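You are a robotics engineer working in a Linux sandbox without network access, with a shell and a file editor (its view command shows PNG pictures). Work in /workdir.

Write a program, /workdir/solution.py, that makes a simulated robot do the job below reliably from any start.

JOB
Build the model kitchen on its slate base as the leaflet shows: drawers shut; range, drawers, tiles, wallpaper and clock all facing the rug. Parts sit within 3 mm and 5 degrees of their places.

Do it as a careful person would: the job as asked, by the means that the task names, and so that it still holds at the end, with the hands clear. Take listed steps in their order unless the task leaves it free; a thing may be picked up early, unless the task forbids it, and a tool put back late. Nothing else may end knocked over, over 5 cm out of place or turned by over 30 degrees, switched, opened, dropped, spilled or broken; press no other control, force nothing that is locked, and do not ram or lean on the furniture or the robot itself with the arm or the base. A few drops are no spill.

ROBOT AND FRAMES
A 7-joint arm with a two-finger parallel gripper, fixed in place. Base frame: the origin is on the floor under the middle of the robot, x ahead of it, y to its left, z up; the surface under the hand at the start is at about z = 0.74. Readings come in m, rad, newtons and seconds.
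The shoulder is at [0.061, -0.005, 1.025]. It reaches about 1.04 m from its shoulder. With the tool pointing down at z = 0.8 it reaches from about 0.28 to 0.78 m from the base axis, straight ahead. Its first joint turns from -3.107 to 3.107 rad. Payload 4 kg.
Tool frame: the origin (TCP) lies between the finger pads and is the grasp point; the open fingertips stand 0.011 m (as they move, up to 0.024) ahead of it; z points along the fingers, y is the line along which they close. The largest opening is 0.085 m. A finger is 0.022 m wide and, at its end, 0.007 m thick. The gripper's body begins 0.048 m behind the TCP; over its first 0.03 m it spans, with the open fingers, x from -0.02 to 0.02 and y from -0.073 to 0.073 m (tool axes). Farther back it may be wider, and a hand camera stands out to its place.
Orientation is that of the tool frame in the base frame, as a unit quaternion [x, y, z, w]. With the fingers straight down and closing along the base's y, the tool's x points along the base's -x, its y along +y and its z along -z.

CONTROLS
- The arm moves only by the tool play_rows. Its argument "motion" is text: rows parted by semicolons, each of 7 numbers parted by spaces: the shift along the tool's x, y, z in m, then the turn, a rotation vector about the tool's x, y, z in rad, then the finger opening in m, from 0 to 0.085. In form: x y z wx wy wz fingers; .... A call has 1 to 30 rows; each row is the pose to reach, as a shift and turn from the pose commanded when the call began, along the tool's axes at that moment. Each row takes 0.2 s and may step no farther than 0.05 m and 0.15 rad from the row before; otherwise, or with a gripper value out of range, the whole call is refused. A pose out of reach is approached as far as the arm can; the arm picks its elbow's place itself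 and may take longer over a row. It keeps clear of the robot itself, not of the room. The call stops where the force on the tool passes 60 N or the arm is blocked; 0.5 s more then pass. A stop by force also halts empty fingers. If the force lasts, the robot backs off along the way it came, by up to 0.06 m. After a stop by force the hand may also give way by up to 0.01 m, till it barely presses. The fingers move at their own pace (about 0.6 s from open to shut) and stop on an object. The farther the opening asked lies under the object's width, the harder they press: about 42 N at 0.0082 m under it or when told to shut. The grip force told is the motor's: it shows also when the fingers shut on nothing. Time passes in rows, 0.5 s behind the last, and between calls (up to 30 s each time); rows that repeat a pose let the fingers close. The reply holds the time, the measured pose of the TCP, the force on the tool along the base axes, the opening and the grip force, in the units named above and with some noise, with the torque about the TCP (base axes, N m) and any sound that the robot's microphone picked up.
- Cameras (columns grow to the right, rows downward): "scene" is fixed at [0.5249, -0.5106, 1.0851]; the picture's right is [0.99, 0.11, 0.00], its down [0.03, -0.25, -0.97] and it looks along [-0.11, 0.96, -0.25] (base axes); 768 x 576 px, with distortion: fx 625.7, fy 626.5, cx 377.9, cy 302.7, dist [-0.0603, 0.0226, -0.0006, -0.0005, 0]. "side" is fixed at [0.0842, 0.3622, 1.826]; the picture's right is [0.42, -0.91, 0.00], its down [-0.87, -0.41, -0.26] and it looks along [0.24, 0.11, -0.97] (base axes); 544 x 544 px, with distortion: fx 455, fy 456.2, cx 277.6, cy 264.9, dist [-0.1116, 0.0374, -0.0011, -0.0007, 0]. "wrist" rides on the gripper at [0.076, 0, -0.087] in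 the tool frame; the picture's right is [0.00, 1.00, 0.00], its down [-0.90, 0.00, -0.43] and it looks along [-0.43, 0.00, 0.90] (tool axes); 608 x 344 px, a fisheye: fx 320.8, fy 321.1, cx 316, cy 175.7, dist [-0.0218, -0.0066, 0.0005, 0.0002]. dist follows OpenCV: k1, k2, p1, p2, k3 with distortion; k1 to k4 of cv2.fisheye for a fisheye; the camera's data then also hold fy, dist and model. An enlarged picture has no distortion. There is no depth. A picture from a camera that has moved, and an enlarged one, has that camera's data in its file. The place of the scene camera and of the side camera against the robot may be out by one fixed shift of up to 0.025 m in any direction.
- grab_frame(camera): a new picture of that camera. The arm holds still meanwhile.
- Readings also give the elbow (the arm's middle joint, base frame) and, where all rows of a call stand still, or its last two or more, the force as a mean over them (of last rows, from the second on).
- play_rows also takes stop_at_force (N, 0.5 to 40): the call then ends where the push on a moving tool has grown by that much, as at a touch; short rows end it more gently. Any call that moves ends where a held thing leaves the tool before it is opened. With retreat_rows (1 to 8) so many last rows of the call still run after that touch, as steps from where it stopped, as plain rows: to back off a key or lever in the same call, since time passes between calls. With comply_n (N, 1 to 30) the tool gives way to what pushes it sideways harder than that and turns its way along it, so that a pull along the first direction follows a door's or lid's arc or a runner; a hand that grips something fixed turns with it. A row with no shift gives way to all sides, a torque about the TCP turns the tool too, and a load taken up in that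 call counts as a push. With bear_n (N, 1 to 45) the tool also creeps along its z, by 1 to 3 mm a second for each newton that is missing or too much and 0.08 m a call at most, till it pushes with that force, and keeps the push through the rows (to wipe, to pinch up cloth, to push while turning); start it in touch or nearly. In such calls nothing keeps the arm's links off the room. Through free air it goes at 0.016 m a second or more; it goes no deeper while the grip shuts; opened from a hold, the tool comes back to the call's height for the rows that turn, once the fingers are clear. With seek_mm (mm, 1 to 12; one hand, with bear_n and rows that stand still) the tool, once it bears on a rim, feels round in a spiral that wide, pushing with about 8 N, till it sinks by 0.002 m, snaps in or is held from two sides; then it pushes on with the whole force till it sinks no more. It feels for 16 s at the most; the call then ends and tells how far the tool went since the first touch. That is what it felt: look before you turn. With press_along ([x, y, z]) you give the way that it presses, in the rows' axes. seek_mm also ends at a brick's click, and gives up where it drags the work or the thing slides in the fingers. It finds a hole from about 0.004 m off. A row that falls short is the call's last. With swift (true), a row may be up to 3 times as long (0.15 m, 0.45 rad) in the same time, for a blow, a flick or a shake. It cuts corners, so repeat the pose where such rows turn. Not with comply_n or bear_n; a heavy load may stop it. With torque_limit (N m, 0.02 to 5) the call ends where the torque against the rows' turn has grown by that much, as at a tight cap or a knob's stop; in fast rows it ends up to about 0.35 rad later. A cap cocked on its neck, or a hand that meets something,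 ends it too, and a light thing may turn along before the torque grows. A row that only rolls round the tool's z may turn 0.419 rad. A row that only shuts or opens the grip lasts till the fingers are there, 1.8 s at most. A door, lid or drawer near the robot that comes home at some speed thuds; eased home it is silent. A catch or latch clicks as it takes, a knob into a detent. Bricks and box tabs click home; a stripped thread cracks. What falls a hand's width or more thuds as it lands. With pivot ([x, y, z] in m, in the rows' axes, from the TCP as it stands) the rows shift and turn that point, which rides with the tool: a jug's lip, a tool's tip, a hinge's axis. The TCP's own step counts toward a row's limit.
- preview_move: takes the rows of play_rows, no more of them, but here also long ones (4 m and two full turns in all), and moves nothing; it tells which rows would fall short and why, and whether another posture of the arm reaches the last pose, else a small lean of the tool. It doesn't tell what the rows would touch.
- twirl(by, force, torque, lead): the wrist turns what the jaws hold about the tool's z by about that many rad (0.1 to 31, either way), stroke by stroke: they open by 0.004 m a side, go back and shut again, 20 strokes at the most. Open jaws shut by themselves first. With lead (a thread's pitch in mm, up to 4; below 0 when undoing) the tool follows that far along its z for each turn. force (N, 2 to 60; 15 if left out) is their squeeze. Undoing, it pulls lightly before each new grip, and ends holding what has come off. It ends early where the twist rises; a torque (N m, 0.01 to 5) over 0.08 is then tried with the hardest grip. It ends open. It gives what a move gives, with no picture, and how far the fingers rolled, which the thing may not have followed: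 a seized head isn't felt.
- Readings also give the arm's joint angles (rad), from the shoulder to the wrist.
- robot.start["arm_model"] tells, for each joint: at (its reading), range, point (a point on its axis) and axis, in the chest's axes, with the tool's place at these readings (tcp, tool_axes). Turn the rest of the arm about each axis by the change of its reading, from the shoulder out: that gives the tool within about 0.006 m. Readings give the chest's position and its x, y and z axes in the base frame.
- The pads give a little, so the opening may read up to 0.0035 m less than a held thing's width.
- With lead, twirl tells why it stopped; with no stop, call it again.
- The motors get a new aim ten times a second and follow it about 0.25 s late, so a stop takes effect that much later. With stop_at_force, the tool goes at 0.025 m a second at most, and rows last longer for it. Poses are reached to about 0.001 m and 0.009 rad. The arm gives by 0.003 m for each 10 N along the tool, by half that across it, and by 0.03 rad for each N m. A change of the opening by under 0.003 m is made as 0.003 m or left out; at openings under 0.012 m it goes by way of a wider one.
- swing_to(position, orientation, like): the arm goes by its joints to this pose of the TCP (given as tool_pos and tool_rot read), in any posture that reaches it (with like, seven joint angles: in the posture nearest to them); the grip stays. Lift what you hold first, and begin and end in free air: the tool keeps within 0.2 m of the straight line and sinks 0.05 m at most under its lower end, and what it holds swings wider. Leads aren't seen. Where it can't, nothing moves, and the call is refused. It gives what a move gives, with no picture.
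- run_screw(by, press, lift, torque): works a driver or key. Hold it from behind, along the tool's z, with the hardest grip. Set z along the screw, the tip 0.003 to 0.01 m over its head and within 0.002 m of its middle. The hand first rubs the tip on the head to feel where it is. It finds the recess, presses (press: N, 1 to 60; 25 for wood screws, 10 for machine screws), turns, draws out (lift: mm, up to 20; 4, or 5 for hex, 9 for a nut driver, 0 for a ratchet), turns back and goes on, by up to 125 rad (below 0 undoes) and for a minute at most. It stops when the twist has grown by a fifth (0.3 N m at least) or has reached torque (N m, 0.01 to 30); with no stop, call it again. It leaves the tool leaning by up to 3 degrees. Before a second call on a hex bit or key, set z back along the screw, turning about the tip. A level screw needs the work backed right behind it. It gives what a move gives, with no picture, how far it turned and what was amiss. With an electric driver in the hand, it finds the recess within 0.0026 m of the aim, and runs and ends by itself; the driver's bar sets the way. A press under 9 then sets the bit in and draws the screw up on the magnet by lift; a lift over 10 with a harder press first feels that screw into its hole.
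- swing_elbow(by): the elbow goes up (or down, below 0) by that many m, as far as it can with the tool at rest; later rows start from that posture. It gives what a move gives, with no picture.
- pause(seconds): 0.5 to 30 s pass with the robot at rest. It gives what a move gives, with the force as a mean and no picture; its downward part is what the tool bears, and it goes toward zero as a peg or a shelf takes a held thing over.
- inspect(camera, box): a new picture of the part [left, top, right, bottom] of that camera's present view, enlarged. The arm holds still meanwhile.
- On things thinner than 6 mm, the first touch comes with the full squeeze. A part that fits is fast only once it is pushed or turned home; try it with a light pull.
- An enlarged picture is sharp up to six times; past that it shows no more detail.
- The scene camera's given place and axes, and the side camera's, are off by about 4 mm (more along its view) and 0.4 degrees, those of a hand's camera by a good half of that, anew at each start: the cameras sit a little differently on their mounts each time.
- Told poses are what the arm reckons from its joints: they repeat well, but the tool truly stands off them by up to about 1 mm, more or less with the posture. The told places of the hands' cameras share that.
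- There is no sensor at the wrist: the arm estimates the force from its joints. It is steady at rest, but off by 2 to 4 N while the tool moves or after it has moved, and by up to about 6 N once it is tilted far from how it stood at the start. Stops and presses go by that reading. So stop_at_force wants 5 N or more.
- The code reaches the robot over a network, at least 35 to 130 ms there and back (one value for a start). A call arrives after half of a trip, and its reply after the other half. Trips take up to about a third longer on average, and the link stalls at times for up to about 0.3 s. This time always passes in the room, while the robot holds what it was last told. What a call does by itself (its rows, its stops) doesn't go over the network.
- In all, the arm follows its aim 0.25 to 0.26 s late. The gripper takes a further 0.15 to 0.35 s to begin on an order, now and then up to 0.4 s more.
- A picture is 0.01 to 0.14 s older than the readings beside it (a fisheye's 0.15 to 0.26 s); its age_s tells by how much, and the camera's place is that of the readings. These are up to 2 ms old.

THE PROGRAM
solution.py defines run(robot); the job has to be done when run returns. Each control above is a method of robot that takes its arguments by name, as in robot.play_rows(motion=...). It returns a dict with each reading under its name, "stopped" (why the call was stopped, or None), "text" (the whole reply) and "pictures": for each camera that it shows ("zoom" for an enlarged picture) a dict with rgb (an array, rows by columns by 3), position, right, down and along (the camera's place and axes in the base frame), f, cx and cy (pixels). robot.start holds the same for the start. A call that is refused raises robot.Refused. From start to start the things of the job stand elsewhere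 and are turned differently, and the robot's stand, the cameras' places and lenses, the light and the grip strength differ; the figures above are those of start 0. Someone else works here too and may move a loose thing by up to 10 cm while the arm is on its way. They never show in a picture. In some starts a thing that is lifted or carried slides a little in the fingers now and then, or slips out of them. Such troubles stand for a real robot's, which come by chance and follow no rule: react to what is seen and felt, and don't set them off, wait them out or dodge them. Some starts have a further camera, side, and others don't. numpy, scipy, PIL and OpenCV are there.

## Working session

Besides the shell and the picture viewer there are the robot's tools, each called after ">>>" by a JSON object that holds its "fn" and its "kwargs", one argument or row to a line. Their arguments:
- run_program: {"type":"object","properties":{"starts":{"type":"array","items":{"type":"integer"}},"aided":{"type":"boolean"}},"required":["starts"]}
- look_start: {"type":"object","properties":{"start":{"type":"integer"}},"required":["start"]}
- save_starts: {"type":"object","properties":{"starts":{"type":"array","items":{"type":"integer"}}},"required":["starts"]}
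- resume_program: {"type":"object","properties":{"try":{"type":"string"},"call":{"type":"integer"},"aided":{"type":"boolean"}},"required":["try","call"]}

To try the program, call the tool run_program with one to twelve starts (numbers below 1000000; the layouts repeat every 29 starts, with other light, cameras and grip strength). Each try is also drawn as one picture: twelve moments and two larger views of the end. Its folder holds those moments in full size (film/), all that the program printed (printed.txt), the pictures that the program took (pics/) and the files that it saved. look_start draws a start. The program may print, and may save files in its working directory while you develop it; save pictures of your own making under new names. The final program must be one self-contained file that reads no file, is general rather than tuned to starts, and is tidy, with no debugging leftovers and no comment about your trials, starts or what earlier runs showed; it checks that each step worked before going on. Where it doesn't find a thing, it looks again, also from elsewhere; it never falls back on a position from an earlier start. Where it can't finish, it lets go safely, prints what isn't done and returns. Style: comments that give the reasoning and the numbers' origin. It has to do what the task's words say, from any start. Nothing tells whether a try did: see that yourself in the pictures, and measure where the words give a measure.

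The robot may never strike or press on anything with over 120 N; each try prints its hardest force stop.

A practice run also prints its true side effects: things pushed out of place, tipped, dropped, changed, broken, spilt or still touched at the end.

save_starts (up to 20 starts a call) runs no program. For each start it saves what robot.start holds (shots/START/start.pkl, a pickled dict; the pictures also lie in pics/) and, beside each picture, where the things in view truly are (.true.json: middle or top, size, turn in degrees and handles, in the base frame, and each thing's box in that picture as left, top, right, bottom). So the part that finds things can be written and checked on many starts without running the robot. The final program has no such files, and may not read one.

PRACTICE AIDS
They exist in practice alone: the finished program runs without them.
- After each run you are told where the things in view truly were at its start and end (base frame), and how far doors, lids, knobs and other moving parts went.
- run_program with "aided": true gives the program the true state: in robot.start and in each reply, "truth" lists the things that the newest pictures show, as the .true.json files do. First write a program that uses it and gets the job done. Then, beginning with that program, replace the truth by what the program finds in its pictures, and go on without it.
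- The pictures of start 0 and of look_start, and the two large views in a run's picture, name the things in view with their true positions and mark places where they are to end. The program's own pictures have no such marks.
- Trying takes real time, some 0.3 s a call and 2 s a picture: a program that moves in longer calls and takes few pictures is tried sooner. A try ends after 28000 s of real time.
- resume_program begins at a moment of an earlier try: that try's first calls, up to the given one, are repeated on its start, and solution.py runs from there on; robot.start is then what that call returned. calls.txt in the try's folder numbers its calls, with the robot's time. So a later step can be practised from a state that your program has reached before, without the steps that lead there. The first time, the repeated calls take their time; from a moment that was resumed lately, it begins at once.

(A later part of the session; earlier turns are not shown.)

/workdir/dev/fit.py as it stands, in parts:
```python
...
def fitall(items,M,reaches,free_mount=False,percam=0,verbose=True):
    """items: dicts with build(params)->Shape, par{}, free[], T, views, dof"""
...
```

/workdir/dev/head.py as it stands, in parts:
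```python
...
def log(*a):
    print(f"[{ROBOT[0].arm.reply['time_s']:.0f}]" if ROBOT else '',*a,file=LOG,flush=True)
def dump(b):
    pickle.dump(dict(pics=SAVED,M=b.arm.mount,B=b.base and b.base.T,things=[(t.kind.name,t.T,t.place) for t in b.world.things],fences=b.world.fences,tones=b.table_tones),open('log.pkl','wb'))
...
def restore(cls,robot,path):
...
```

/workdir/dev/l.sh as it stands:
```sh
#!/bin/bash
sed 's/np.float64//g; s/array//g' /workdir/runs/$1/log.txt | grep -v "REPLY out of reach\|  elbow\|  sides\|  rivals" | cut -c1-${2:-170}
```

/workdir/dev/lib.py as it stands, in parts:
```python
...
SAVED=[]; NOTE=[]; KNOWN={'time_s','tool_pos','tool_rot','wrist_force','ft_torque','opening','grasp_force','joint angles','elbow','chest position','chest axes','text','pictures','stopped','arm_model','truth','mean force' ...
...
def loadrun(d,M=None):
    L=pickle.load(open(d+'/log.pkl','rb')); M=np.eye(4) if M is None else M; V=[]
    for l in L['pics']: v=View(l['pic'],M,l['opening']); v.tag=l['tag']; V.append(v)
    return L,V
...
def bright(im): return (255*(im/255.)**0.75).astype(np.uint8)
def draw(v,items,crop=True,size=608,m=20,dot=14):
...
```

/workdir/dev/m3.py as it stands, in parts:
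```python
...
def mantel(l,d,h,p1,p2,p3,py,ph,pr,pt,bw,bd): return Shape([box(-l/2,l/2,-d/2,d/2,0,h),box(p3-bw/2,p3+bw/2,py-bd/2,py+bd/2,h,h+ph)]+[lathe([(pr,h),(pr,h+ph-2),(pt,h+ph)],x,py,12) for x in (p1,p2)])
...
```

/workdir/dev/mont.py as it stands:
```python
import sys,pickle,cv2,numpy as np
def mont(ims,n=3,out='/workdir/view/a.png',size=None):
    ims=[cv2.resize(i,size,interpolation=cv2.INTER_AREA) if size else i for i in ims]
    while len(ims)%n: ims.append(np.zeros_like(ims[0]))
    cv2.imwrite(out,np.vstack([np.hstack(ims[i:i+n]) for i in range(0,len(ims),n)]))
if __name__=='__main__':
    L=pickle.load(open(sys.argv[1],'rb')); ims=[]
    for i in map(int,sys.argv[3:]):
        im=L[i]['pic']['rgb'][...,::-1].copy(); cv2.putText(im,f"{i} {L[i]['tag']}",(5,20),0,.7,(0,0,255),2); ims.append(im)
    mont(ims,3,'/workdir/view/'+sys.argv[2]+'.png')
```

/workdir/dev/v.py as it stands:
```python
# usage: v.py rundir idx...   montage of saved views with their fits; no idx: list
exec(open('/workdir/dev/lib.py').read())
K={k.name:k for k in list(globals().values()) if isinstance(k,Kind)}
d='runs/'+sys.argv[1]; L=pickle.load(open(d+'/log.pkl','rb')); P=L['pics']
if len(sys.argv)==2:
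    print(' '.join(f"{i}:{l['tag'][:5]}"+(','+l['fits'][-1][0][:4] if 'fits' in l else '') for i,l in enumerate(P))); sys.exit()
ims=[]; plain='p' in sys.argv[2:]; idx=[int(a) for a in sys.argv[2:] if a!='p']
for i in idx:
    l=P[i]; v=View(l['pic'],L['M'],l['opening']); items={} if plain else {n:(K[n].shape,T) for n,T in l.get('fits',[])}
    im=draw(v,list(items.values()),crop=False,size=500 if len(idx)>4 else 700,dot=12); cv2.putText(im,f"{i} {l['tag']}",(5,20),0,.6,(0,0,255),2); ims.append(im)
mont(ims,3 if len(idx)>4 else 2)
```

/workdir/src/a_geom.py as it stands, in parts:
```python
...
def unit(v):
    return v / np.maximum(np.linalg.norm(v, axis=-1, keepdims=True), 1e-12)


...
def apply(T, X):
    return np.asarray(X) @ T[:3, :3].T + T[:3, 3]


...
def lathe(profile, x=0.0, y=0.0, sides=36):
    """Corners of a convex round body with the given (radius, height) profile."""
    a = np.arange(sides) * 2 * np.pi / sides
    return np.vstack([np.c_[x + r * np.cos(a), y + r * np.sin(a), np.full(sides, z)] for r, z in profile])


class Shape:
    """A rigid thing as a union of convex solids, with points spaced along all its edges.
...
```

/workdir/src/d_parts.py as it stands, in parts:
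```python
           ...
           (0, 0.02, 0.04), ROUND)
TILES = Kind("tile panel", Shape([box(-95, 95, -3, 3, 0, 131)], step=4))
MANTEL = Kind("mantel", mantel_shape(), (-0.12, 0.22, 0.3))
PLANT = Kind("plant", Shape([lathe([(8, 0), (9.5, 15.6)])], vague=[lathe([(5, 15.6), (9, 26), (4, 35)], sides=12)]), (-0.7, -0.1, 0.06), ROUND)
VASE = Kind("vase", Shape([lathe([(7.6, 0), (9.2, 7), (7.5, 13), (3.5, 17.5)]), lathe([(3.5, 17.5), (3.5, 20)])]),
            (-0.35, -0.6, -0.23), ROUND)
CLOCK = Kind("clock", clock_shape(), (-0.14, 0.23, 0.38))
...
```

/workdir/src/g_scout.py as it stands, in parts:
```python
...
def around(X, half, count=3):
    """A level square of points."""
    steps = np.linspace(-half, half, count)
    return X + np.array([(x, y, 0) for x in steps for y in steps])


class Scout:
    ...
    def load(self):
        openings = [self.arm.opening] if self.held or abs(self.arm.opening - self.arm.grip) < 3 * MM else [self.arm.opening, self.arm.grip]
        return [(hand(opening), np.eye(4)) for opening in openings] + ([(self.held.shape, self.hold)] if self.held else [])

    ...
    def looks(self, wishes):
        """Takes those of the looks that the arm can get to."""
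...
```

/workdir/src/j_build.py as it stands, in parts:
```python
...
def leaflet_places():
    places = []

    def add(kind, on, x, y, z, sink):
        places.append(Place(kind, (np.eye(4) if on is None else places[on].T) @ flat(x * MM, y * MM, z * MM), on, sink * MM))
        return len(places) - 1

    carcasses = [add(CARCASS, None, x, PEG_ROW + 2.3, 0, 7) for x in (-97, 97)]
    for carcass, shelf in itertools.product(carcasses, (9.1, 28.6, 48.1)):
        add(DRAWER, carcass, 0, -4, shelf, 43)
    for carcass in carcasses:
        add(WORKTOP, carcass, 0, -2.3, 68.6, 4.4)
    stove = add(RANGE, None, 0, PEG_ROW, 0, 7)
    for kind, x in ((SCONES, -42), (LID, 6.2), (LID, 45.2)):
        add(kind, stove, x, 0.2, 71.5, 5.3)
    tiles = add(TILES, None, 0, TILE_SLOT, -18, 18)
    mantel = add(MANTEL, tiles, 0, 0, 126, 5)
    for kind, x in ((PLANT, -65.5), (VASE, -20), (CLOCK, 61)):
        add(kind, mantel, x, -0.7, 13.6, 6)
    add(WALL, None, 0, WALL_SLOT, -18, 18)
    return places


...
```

```bash
cd /workdir && dev/l.sh 026_start3; python3 dev/v.py 026_start3 4 5 6 7 10 11
```

```text
[1306] === 14 tile panel
[1329]   fit#1 rack 0.77 1159 [ 0.37 -0.63 -0.  ] -0.0
[1329]   racked#1 0.80 1170 [0.16 0.63 5.  ] [ 0.32 -0.   -0.06]
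[1329] plan tile panel 1 0.028
[1329]   nip 1 9.0
[1350]   fit#2 rack 0.72 624 [-0.71  0.33 -0.  ] 0.1
[1350]   racked#2 0.86 257 [-0.22  0.51  5.  ] [ 0.01  0.   -0.08]
[1353]   fit#3 rack 0.67 1101 [ 0.13 -0.15  0.  ] -0.0
[1353]   racked#3 0.82 535 [-0.24  0.63  5.  ] [ 0.01  0.   -0.05]
[1357]   gripped 6.3 6.945905176512967 36.0 [2.98 5.7  2.12]
[1360]   panel#4 0.94 235 [ 0.7  -0.24 -0.83] [ 2.86 -0.29  0.09] 6.3
[1360]   stand 10.0 6.142703945039109 12.0
[1364]   lowered [ 0.27 -0.34  0.21] [ 0.37  3.54 -0.48]
[1368]   gripped 6.0 6.0 36.3 [0.13 1.04 2.35]
[1370]   panel#5 0.95 129 [-0.81 -0.03 -2.32] [ 0.09 -0.47 -0.05] 6.0
[1371]   low way (45, (0.003))
[1387]   panel#6 0.96 124 [0.23 0.04 0.64] [-0.1   0.05  0.07] 6.0
[1388]   fit#7 base 0.81 1066 [-0.18  0.15  0.  ] 0.0
[1390]   corner [-0.05  5.21 26.03] [-0.11  1.02  0.1 ]
[1390]   panel#8 0.96 128 [ 0.02 -0.01  0.36] [-0.01 -0.01  0.01] 6.0
[1392]   fit#9 base 0.81 2268 [ 0.04 -0.04  0.  ] -0.0
[1393]   corner [ 0.08  0.12 20.7 ] [-0.12  1.01  0.13]
[1394]   panel#10 0.94 128 [ 0.04 -0.01  0.25] [-0.03 -0.    0.  ] 6.0
[1395]   fit#11 base 0.82 3385 [0.06 0.01 0.  ] -0.0
[1395]   corner [-0.02 -0.37 20.58] [-0.17  1.09 -0.03]
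[1398]   lowered [ 0.04 -0.19  0.07] [ 0.94  2.6  -1.2 ]
[1400]   lowered [ 0.34 -0.19 -0.63] [ 0.39  1.69 -1.81]
[1402]   lowered [-0.26 -0.07 -1.1 ] [1.81 4.53 1.49]
[1404]   REPLY stopped in row 5 the force on the tool changed by as much as was asked; the commanded pose now lies on the row's line, as far along as the tool got
[1404]   short stopped in row 5: the force on the tool changed by as much as was asked; the commanded pose now lies on the row's line, as far along as the tool got [0.02 
[1405]   bottom [-0.46  0.13  2.7 ] [2.74 3.87 1.65]
[1410]   fit#13 tile panel 0.82 603 [0.6  0.01 3.72] -0.0
[1410] BUILT 14 tile panel [-0.    0.2   6.42] 0.0
[1410] CHECKPOINT 14 1162
```

View /workdir/view/a.png

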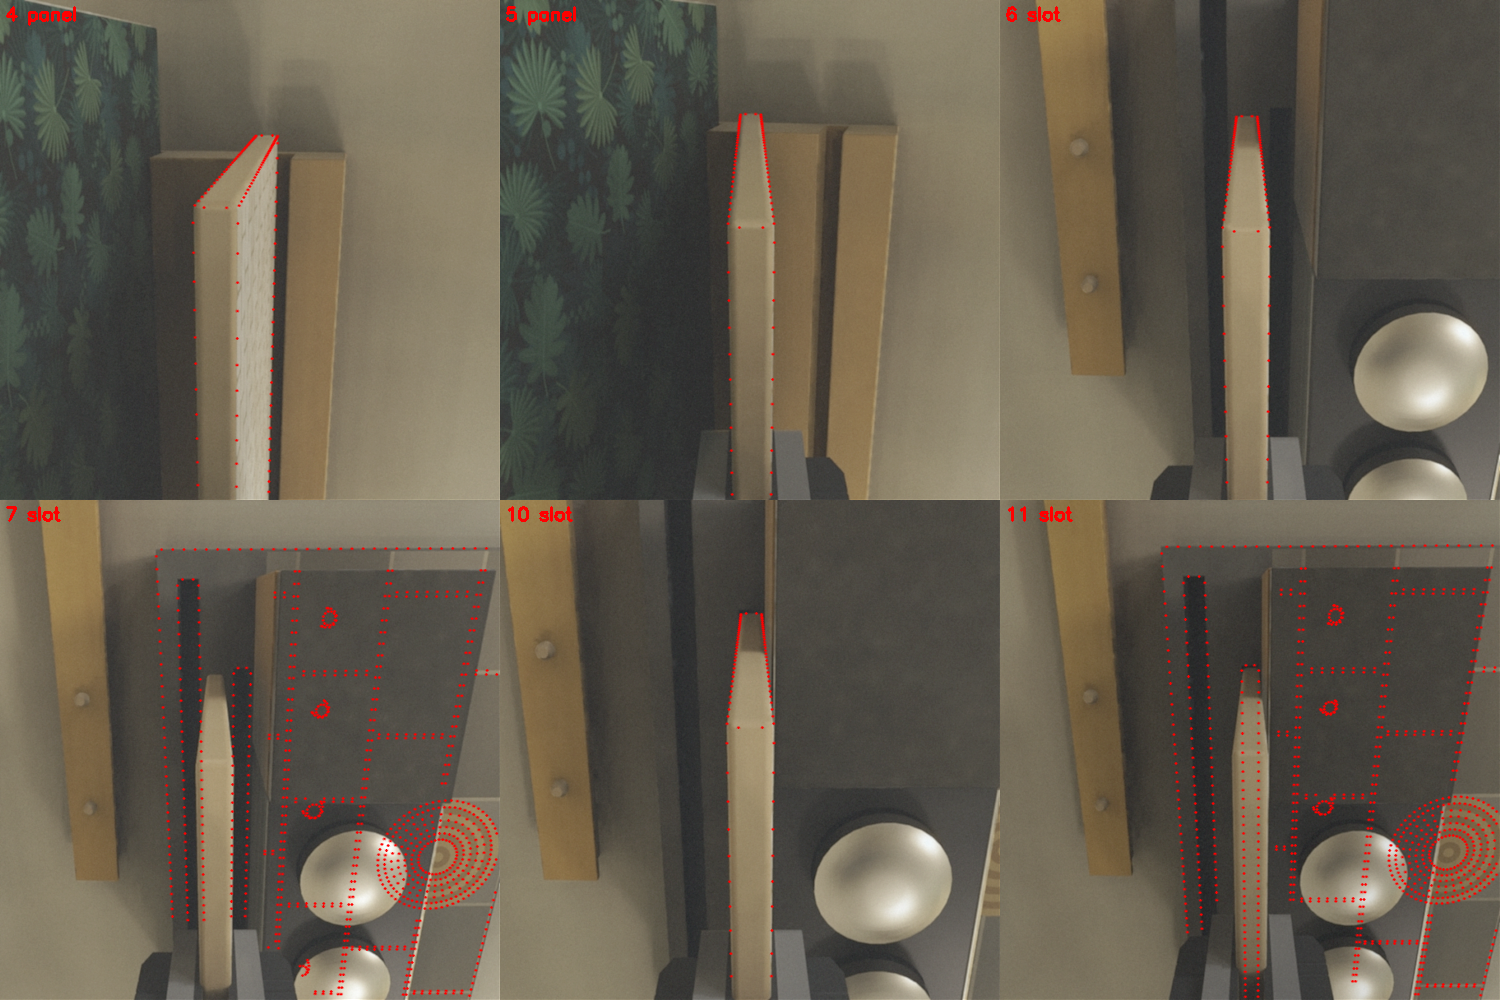

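```bash
cd /workdir
sed -i 's/box(-95, 95, -3, 3, 0, 131)/box(-95, 95, -3, 3, 0, 130)/' src/d_parts.py
sed -i 's/add(TILES, None, 0, TILE_SLOT, -18, 18)/add(TILES, None, 0, TILE_SLOT, -17, 17)/; s/add(WALL, None, 0, WALL_SLOT, -18, 18)/add(WALL, None, 0, WALL_SLOT, -17, 17)/' src/j_build.py
cat > solution.py <<'E'
exec(open('/workdir/dev/head.py').read())
def run(robot):
    b=restore(Builder,robot,'026_start3/cp_14.pkl'); a=b.arm
    try:
        a.grip=WIDE_OPEN; b.floor=TABLE+0.05
        for k in (PLANT,VASE,CLOCK,MANTEL):
            t=b.world.all(k)[0]; a.tag=k.name
            Xs=[t.centre] if k is not MANTEL else [apply(t.T,(x,0,0.01)) for x in (-0.07,0.07)]
            for X in Xs:
                r=unit((X-SHOULDER)*[1,1,0]); s=np.cross(EZ,r)
                for d in (EZ,EZ+1.6*s,EZ-1.6*s,EZ-1.3*r):
                    for v in b.looks([(around(X,0.01),0.16,d,0.028 if k is not MANTEL else 0.05,[t])]): SAVED[-1]['fits']=[(k.name,t.T)]
    except Exception: log(traceback.format_exc())
    dump(b)
E
cat dev/fit.py | head -70
```

```text
exec(open('/workdir/dev/lib.py').read())
from scipy.spatial import cKDTree
def fitall(items,M,reaches,free_mount=False,percam=0,verbose=True):
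    """items: dicts with build(params)->Shape, par{}, free[], T, views, dof"""
    for reach in reaches:
        cols=0
        for it in items: it['c']=cols; cols+=len(it['dof'])+len(it['free'])
        mc=cols; cols+=6*free_mount
        vs=list({id(v):v for it in items for v in it['views']}.values()); vc={id(v):cols+3*k for k,v in enumerate(vs)}
        if percam: cols+=3*len(vs)
        JJ=[];rr=[];ww=[]
        for it in items:
            s=it['shape']=it['build'](**it['par']); T=it['T']; tree=None; dP=[]
            for k in it['free']:
                s2=it['build'](**{**it['par'],k:it['par'][k]+0.01})
                j=cKDTree(np.c_[s2.p,unit(s2.span)**2*.001,(s2.n1+s2.n2)*.001]).query(np.c_[s.p,unit(s.span)**2*.001,(s.n1+s.n2)*.001])[1]
                d=(s2.p[j]-s.p)/0.01; e=unit(s.span); d-=e*np.sum(d*e,1)[:,None]; d[np.linalg.norm(d,axis=1)>0.005]=0; dP.append(d)
            for v in it['views']:
                i,X,n,r,w,l=v.match(s,T,reach*MM)
                J=np.zeros((len(i),cols)); c=it['c']
                J[:,c:c+len(it['dof'])]=np.c_[n,np.cross(X-T[:3,3],n)][:,it['dof']]
                for k,d in enumerate(dP): J[:,c+len(it['dof'])+k]=np.sum((d[i]@T[:3,:3].T)*n,1)
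                if free_mount: J[:,mc:mc+6]=-np.c_[n@v.camera[:3,:3],np.cross(X-v.eye,n)@v.camera[:3,:3]]
                if percam: J[:,vc[id(v)]:vc[id(v)]+3]=-n
                JJ.append(J);rr.append(r);ww.append(w*l/MM/2)
        J=np.vstack(JJ);r=np.concatenate(rr);w0=np.concatenate(ww); x=np.zeros(cols)
        pri=np.full(cols,1e-9); x0=np.zeros(cols)
        if percam:
            for v in vs: pri[vc[id(v)]:vc[id(v)]+3]=percam; x0[vc[id(v)]:vc[id(v)]+3]=-getattr(v,'off',np.zeros(3))
        for k in range(6):
            w=w0*tukey(r-J@x,reach*MM*(1.3-0.12*k)); x=np.linalg.solve(J.T@(J*w[:,None])+np.diag(pri),J.T@(w*r)+pri*x0)
        for it in items:
            c=it['c']; d=np.zeros(6); d[it['dof']]=x[c:c+len(it['dof'])]
            it['T']=pose(it['T'][:3,3]+d[:3],turn(d[3:])@it['T'][:3,:3])
            for k,nm in enumerate(it['free']): it['par'][nm]+=float(np.clip(x[c+len(it['dof'])+k],-reach,reach))
        if free_mount: M[:]=M@pose(x[mc:mc+3],turn(x[mc+3:mc+6]))
        if percam:
            for v in vs: d=x[vc[id(v)]:vc[id(v)]+3]; v.off=getattr(v,'off',np.zeros(3))+d; v.told[:3,3]+=d
    if verbose:
        print('rms',np.sqrt(np.sum(w*(r-J@x)**2)/w.sum())/MM,'inl',w.sum()/w0.sum(),'mount',M[:3,3]/MM,turn_of(M)/DEG)
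        for it in items: it['shape']=it['build'](**it['par']); print(it['build'].__name__,it['T'][:3,3]/MM,round(yaw_of(it['T'])/DEG,2),{k:round(v,2) for k,v in it['par'].items() if k in it['free']})
def grid(h,s,hz=0):
    g=spaced(h,s); return np.array([(x,y,z) for x in g for y in g for z in (spaced(hz,s) if hz else [0])])
def coarse(shape,T,views,h=0.012,yaws=(0,),step=0.001):
    sh=grid(h,step); ps=[T@spin(EZ*a*DEG) for a in yaws]; sc=search(shape,ps,sh,views,step)
    k,j=np.unravel_index(sc.argmax(),sc.shape); return moved(ps[k],sh[j]),sc.max()

def calrun(d):
    M=np.eye(4); L,V=loadrun(d,M); B=flat(*L['B'][:2,3],TABLE+BASE_HEIGHT,yaw_of(L['B']))
    M[:],B,n=calibrate(base_shape(),B,[v for v in V if v.tag in('cal','find')]); return V,M,B,n
```

>>> {"fn": "resume_program", "kwargs": {
  "try": "026_start3",
  "call": 1162
}}

```text
start 3: the program ran to its end; ended at 1623 s after 104 calls; force stops 0; side effects: none; picture: runs/027_start3/film.png
truly, at the start (base frame, m): model range middle [0.244, 0.611, 0.778], turned -45.0 degrees; model hotplate lid middle [0.191, 0.514, 0.746], turned -107.0 degrees; model hotplate lid middle [0.177, 0.712, 0.746], turned 141.0 degrees; model scone board middle [0.68, 0.162, 0.749], turned 16.0 degrees; model unit carcass middle [0.036, 0.625, 0.776], turned -74.0 degrees; model worktop middle [0.086, 0.473, 0.744], turned -25.0 degrees; model drawer middle [0.41, 0.183, 0.749], turned 11.0 degrees; model drawer middle [0.495, 0.206, 0.749], turned -40.0 degrees; model drawer middle [0.337, 0.234, 0.749], turned 124.0 degrees; model unit carcass middle [0.141, 0.601, 0.776], turned 173.0 degrees; model worktop middle [0.182, 0.398, 0.744], turned -64.0 degrees; model drawer middle [0.478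, 0.127, 0.749], turned -53.0 degrees; model drawer middle [0.548, 0.043, 0.749], turned -128.0 degrees; model drawer middle [0.576, 0.248, 0.749], turned -169.0 degrees; model tile panel middle [0.302, 0.709, 0.81], turned -35.0 degrees; model wallpaper wall middle [0.328, 0.746, 0.843], turned -35.0 degrees
truly, at the end (base frame, m): model range middle [0.371, 0.412, 0.8], turned -45.0 degrees; model hotplate lid middle [0.375, 0.408, 0.84], turned -107.0 degrees; model hotplate lid middle [0.403, 0.381, 0.84], turned 51.0 degrees; model scone board middle [0.341, 0.443, 0.843], turned 121.0 degrees; model unit carcass middle [0.304, 0.483, 0.798], turned -45.0 degrees; model worktop middle [0.302, 0.482, 0.835], turned -45.0 degrees; model drawer middle [0.438, 0.342, 0.78], turned -45.0 degrees; model drawer middle [0.3, 0.479, 0.819], turned -45.0 degrees; model drawer middle [0.437, 0.342, 0.819], turned -45.0 degrees; model unit carcass middle [0.441, 0.346, 0.798], turned -45.0 degrees; model worktop middle [0.439, 0.344, 0.835], turned -45.0 degrees; model drawer middle [0.437, 0.342, 0.799], turned -45.0 degrees; model drawer middle [0.301, 0.48, 0.78], turned -45.0 degrees; model drawer middle [0.301, 0.48, 0.799], turned -45.0 degrees; model tile panel middle [0.397, 0.429, 0.819], turned -45.0 degrees; model wallpaper wall middle [0.328, 0.746, 0.843], turned -35.0 degrees
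```

```bash
cd /workdir && dev/l.sh 027_start3 | head; python3 - <<'E'
exec(open('/workdir/dev/lib.py').read())
L,V=loadrun('runs/027_start3'); 
for v in V: v.mount=L['M']
K={k.name:k for k in list(globals().values()) if isinstance(k,Kind)}
print([v.tag for v in V])
mont([draw(v,[(K[l['fits'][0][0]].shape,l['fits'][0][1])],crop=False,size=380,dot=9) for v,l in zip(V,L['pics'])][:20],4)
E
```

```text
[1411]   short None [0.01 0.01] [ 1.7  3.1 -0.1]
[1412] STOP [0.86, 0.681, 0.281, 1.295, -0.094, 1.122, -1.29] [ 0.7   0.68  0.    1.32  0.11  1.09 -1.44] [ 0.65  0.57  0.91 -0.09 -0.07 -1.34] ((0.011459869249040988), (
[1412] look skipped: the arm stopped (short of its aim)
[1535] UNFOLD [0.956, 0.808, 0.531, 1.827, 0.819, -0.047, 2.379]
['plant', 'plant', 'plant', 'vase', 'vase', 'vase', 'vase', 'clock', 'clock', 'clock', 'clock', 'mantel', 'mantel', 'mantel', 'mantel', 'mantel', 'mantel', 'mantel', 'mantel']
```

View /workdir/view/a.png

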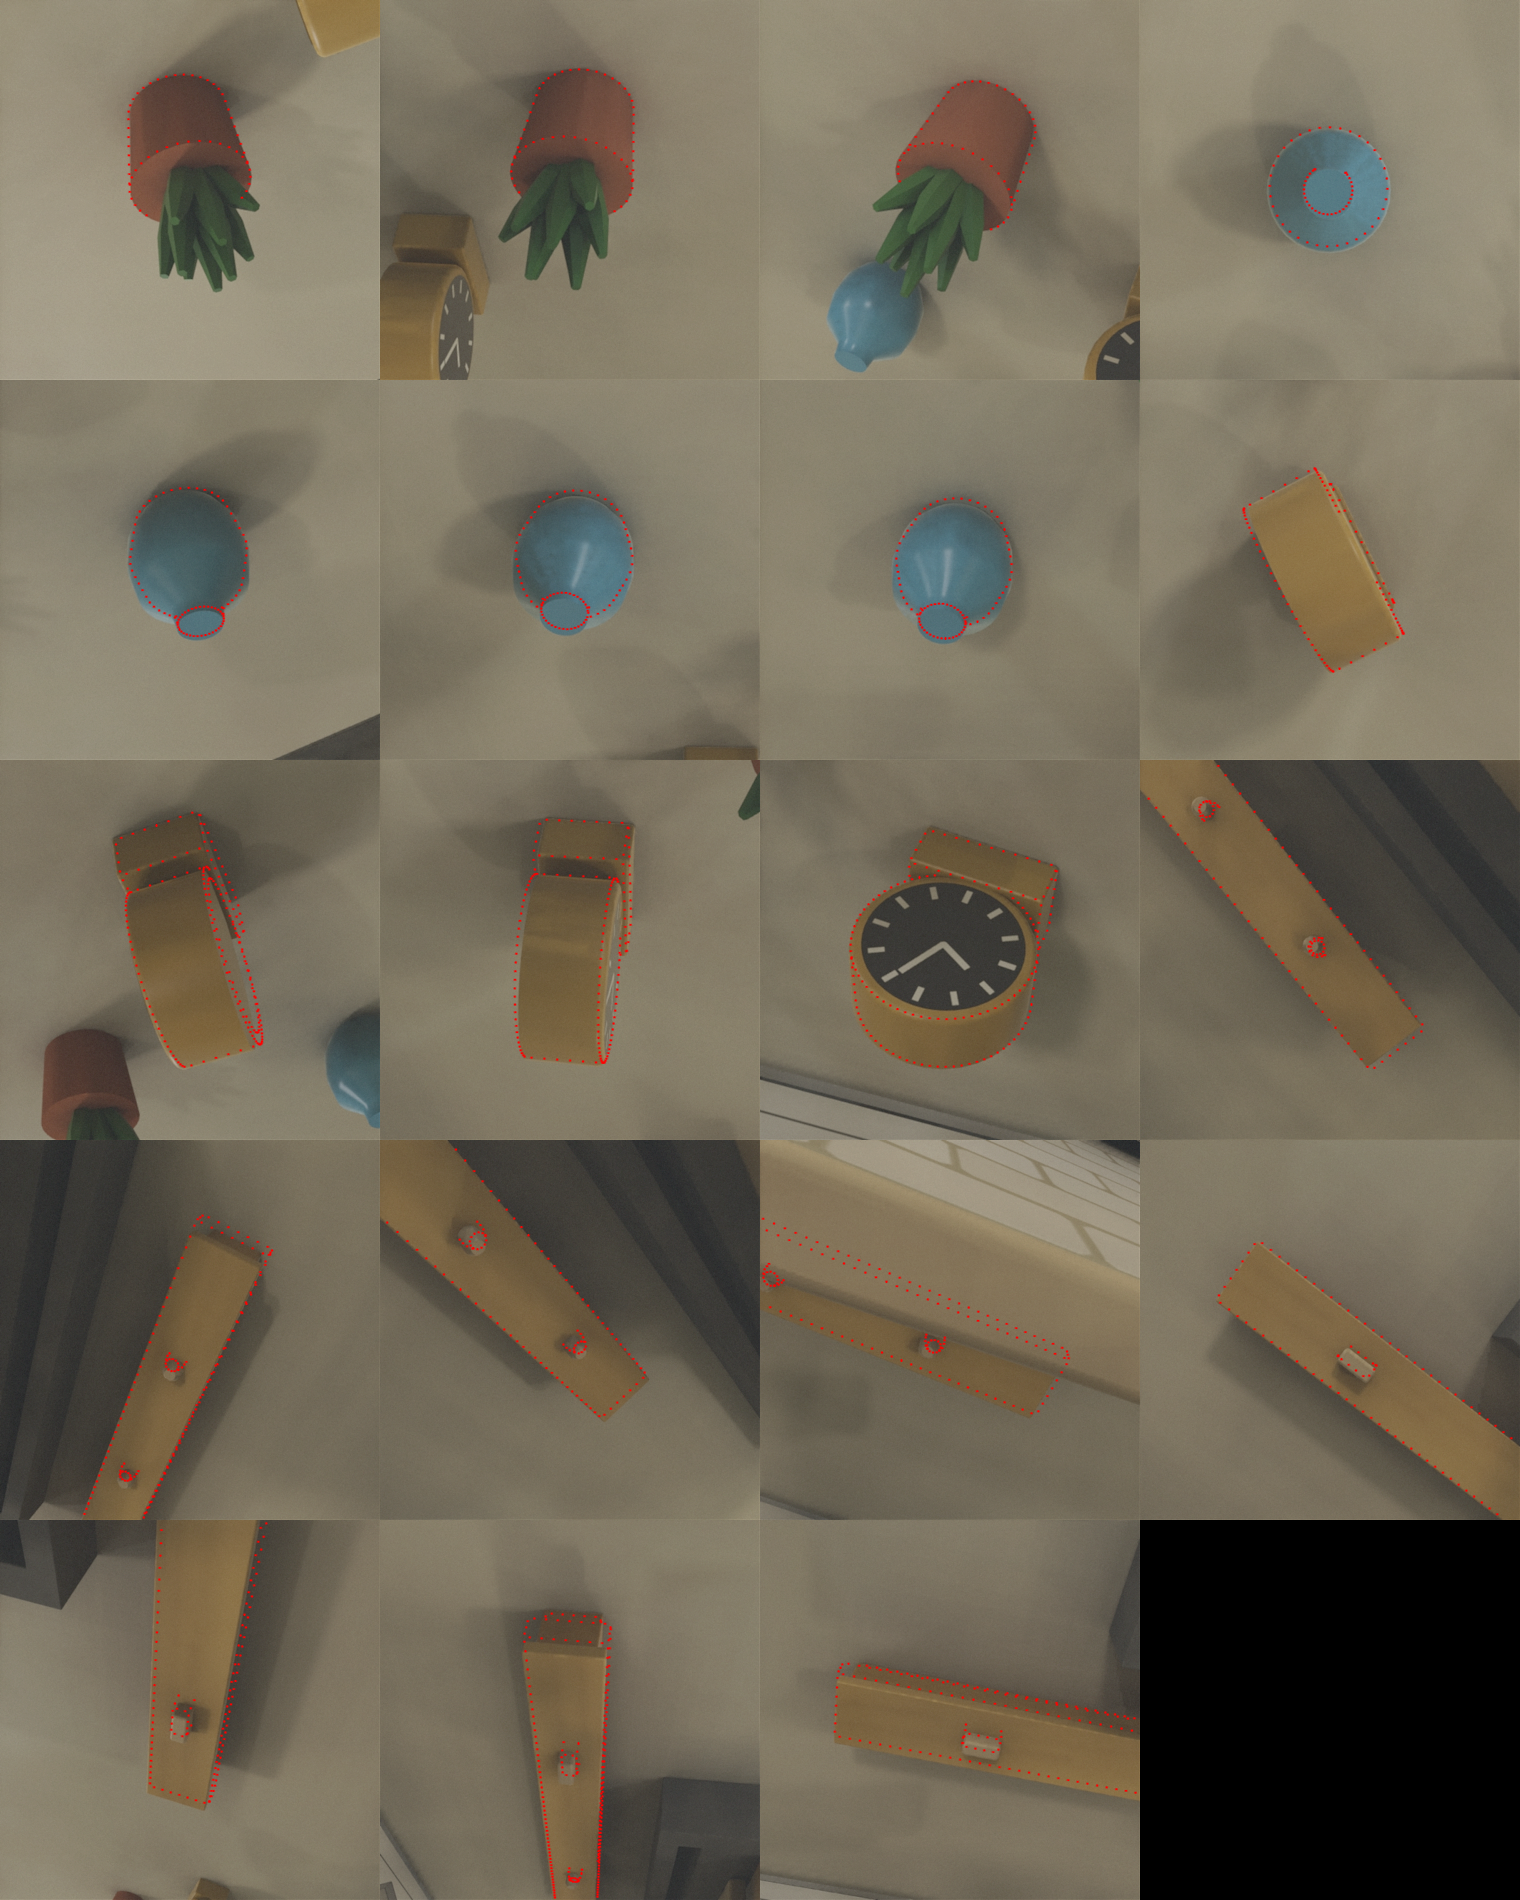

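View /workdir/runs/027_start3/film.png

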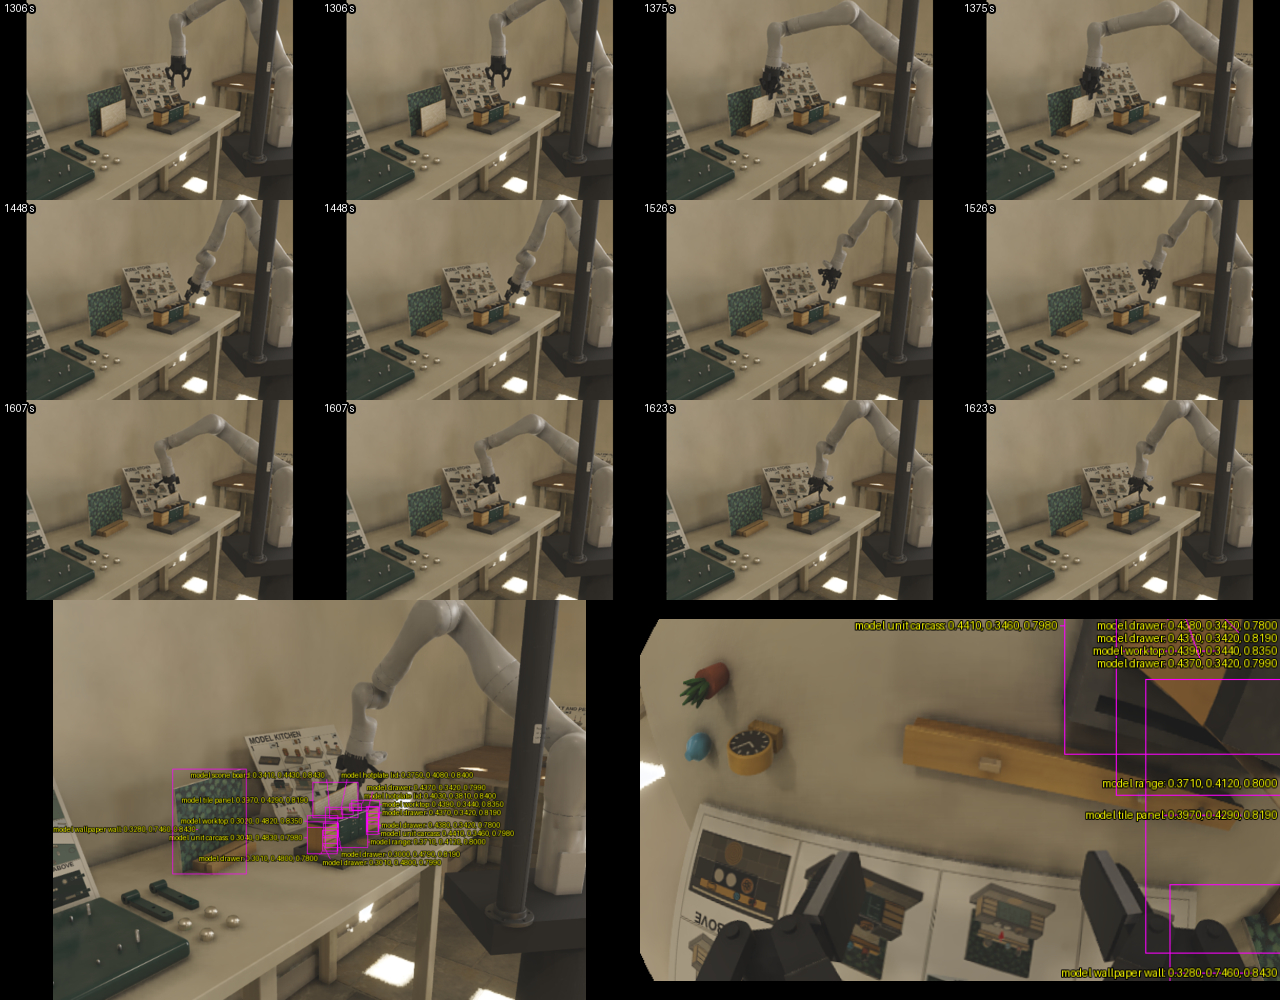

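```bash
cd /workdir && ls runs/027_start3/film runs/027_start3/pics | head -20; grep -n -E "^ *(115[0-9]|116[0-6])\b" runs/026_start3/calls.txt | cut -c1-150; grep -n -E "^ *(115[0-9]|116[0-6])\b" runs/027_start3/calls.txt | cut -c1-150; python3 - <<'E'
import pickle
st=pickle.load(open('/workdir/runs/026_start3/cp_14.pkl','rb')); print(st['arm']['reply']['tool_pos'],st['arm']['aim'][:3,3],st['arm']['reply']['time_s'])
E
```

```text
runs/027_start3/film:
00_1306s.png
01_1306s.png
02_1375s.png
03_1375s.png
04_1448s.png
05_1448s.png
06_1526s.png
07_1526s.png
08_1607s.png
09_1607s.png
10_1623s.png
11_1623s.png

runs/027_start3/pics:
1227_zoom.json
1227_zoom.png
1234_zoom.json
1234_zoom.png
1239_zoom.json
1150:1150 1400.1 s inspect
1151:1151 1400.9 s play_rows
1152:1152 1402.0 s pause
1153:1153 1402.0 s inspect
1154:1154 1403.7 s play_rows
1155:1155 1404.8 s pause
1156:1156 1406.0 s play_rows
1157:1157 1406.9 s play_rows
1158:1158 1408.0 s pause
1159:1159 1408.1 s inspect
1160:1160 1409.1 s play_rows
1161:1161 1410.1 s pause
1162:1162 1410.2 s inspect
1150:1150 1399.1 s inspect
1151:1151 1399.9 s play_rows
1152:1152 1401.0 s pause
1153:1153 1401.1 s inspect
1154:1154 1402.5 s play_rows
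1155:1155 1403.5 s pause
1156:1156 1404.7 s play_rows
1157:1157 1405.7 s play_rows
1158:1158 1406.8 s pause
1159:1159 1406.8 s inspect
1160:1160 1407.8 s play_rows
1161:1161 1408.9 s pause
1162:1162 1409.0 s inspect
1163:1163 1411.2 s play_rows
1164:1164 1412.3 s pause
1165:1165 1415.1 s play_rows
1166:1166 1418.1 s play_rows
[0.4195, 0.4043, 0.9606] [0.41900275 0.40539738 0.9601584 ] 1410.1
```

```bash
cd /workdir
python3 - <<'E'
exec(open('/workdir/dev/lib.py').read())
L,V=loadrun('runs/027_start3')
def crop(i,x0,y0,s): 
    im=bright(V[i].rgb[...,::-1]); k=608/380
    im=im[int(y0*k):int((y0+s)*k),int(x0*k):int((x0+s)*k)].astype(float); im=np.clip((im-im.min())/(np.percentile(im,99.8)-im.min())*255,0,255).astype(np.uint8)
    return cv2.resize(im,(500,500),interpolation=cv2.INTER_CUBIC)
mont([crop(4,90,90,200),crop(5,90,90,200),crop(12,130,50,200),crop(17,100,60,220),crop(18,50,100,220),crop(13,50,50,220)],3)
E
```

```text
(no output)
```

View /workdir/view/a.png

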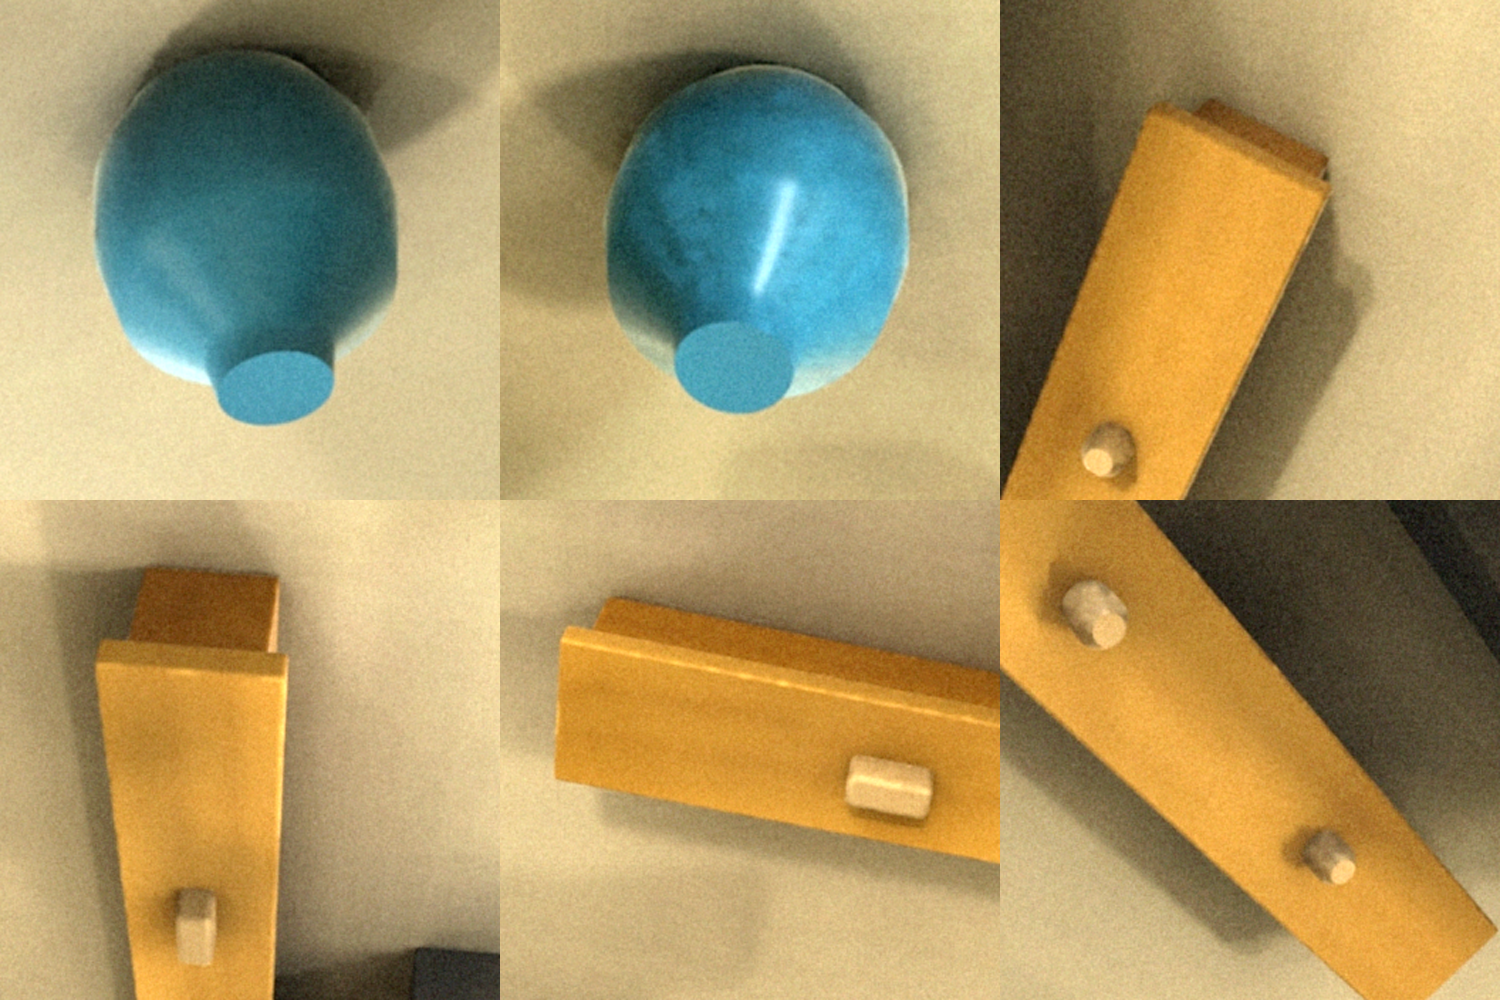

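```bash
cd /workdir && cat > dev/m5.py <<'E'
exec(open('/workdir/dev/fit.py').read())
L,V=loadrun('runs/027_start3'); M=L['M'].copy()
for v in V: v.mount=M
T0={l['fits'][0][0]:l['fits'][0][1] for l in L['pics']}
def vase(r0,r1,z1,r2,z2,r3,z3): return Shape([lathe([(r0,0),(r1,z1),(r2,z2)]),lathe([(r2,z2),(r3,z3)])],step=1)
def plant(r0,r1,h): return Shape([lathe([(r0,0),(r1,h)])],vague=[lathe([(5,h),(9,26),(4,35)],sides=12)],step=1)
def clock(r,t,zc,fx,fy,fz,rd):
    a=np.arange(25)*np.pi/12; dial=np.c_[rd*np.cos(a),np.full(25,-t-.1),zc-rd*np.sin(a)]
    return Shape([lathe([(r,-t),(r,t)])[:,[0,2,1]]+[0,0,zc],box(-fx,fx,-fy,fy,0,fz)],[(p,q,-EY) for p,q in zip(dial,dial[1:])],step=1)
def mantel(L,w,z0,z1,l2,w2,y2,bx,by,bl,bw,bh,p1,p2,py,ph,pr,pt):
    pg=lambda x: lathe([(pr,z1),(pr,z1+ph-2.5),(pt,z1+ph)],x,py,12)
    return Shape([box(-L,L,-w,w,z0,z1),box(-l2,l2,y2-w2,y2+w2,0,z0),box(bx-bl,bx+bl,by-bw,by+bw,z1,z1+bh),pg(p1),pg(p2)],step=1)
its=[]
for b,n,par,dof in ((vase,'vase',dict(r0=6.8,r1=9.5,z1=9,r2=4,z2=19,r3=3.5,z3=21.5),[0,1]),(plant,'plant',dict(r0=8,r1=9.5,h=15.6),[0,1]),(clock,'clock',dict(r=14,t=6,zc=20.4,fx=10.9,fy=6.85,fz=7.7,rd=12.2),[0,1,5]),
  (mantel,'mantel',dict(L=102.5,w=10,z0=11.5,z1=14.6,l2=99.5,w2=8,y2=0,bx=61,by=0,bl=5,bw=2.3,bh=6,p1=-65.5,p2=-20,py=0,ph=6,pr=2.7,pt=1.6),[0,1,5])):
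    its.append(dict(build=b,par=par,free=list(par),T=T0[n],views=[v for k,v in enumerate(V) if v.tag==n and k!=14],dof=dof))
fitall(its,M,(2,1.5,1.5,1,1,0.7,0.7,0.5,0.5,0.4),percam=30)
print([np.round(v.off/MM,1) for v in V if hasattr(v,'off')])
mont([draw(V[k],[(it['shape'],it['T'])],size=500,dot=12) for it,k in ((its[0],4),(its[0],6),(its[1],1),(its[2],10),(its[3],17),(its[3],18))],3)
E
python3 dev/m5.py 2>&1 | sed 's/np.float64//g; s/array//g' | tail
```

```text
rms 0.06996884930037281 inl 0.7475747433171817 mount [ 0.17  0.94 -3.04] [ 0.02 -0.04  0.14]
vase [704.25 238.27 740.  ] 0.0 {'r0': 6.89, 'r1': 9.52, 'z1': 6.58, 'r2': 3.77, 'z2': 19.08, 'r3': 3.51, 'z3': 20.99}
plant [647.64 225.03 740.  ] -0.0 {'r0': 7.91, 'r1': 9.51, 'h': 15.79}
clock [651.15 275.9  740.  ] 123.92 {'r': 14.13, 't': 5.93, 'zc': 20.9, 'fx': 10.89, 'fy': 6.83, 'fz': 8.16, 'rd': 11.88}
mantel [508.44 404.9  740.  ] -46.7 {'L': 100.96, 'w': 9.87, 'z0': 14.04, 'z1': 17.31, 'l2': 98.9, 'w2': 7.46, 'y2': -0.03, 'bx': 60.25, 'by': -0.06, 'bl': 5.03, 'bw': 2.31, 'bh': 4.89, 'p1': -64.86, 'p2': -19.69, 'py': -0.01, 'ph': 5.39, 'pr': 2.74, 'pt': 1.69}
[([-0., -0.,  0.]), ([ 0., -0., -0.]), ([0., 0., 0.]), ([ 0.,  0., -0.]), ([-0., -0.,  0.]), ([-0., -0.,  0.]), ([-0.,  0., -0.]), ([-0., -0., -0.]), ([0.1, 0. , 0. ]), ([-0., -0.,  0.]), ([-0.,  0., -0.]), ([0.1, 0.1, 0. ]), ([-0.,  0., -0.]), ([-0., -0., -0.]), ([-0., -0.,  0.]), ([-0. , -0.1,  0. ]), ([ 0.,  0., -0.]), ([-0.,  0., -0.])]
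```

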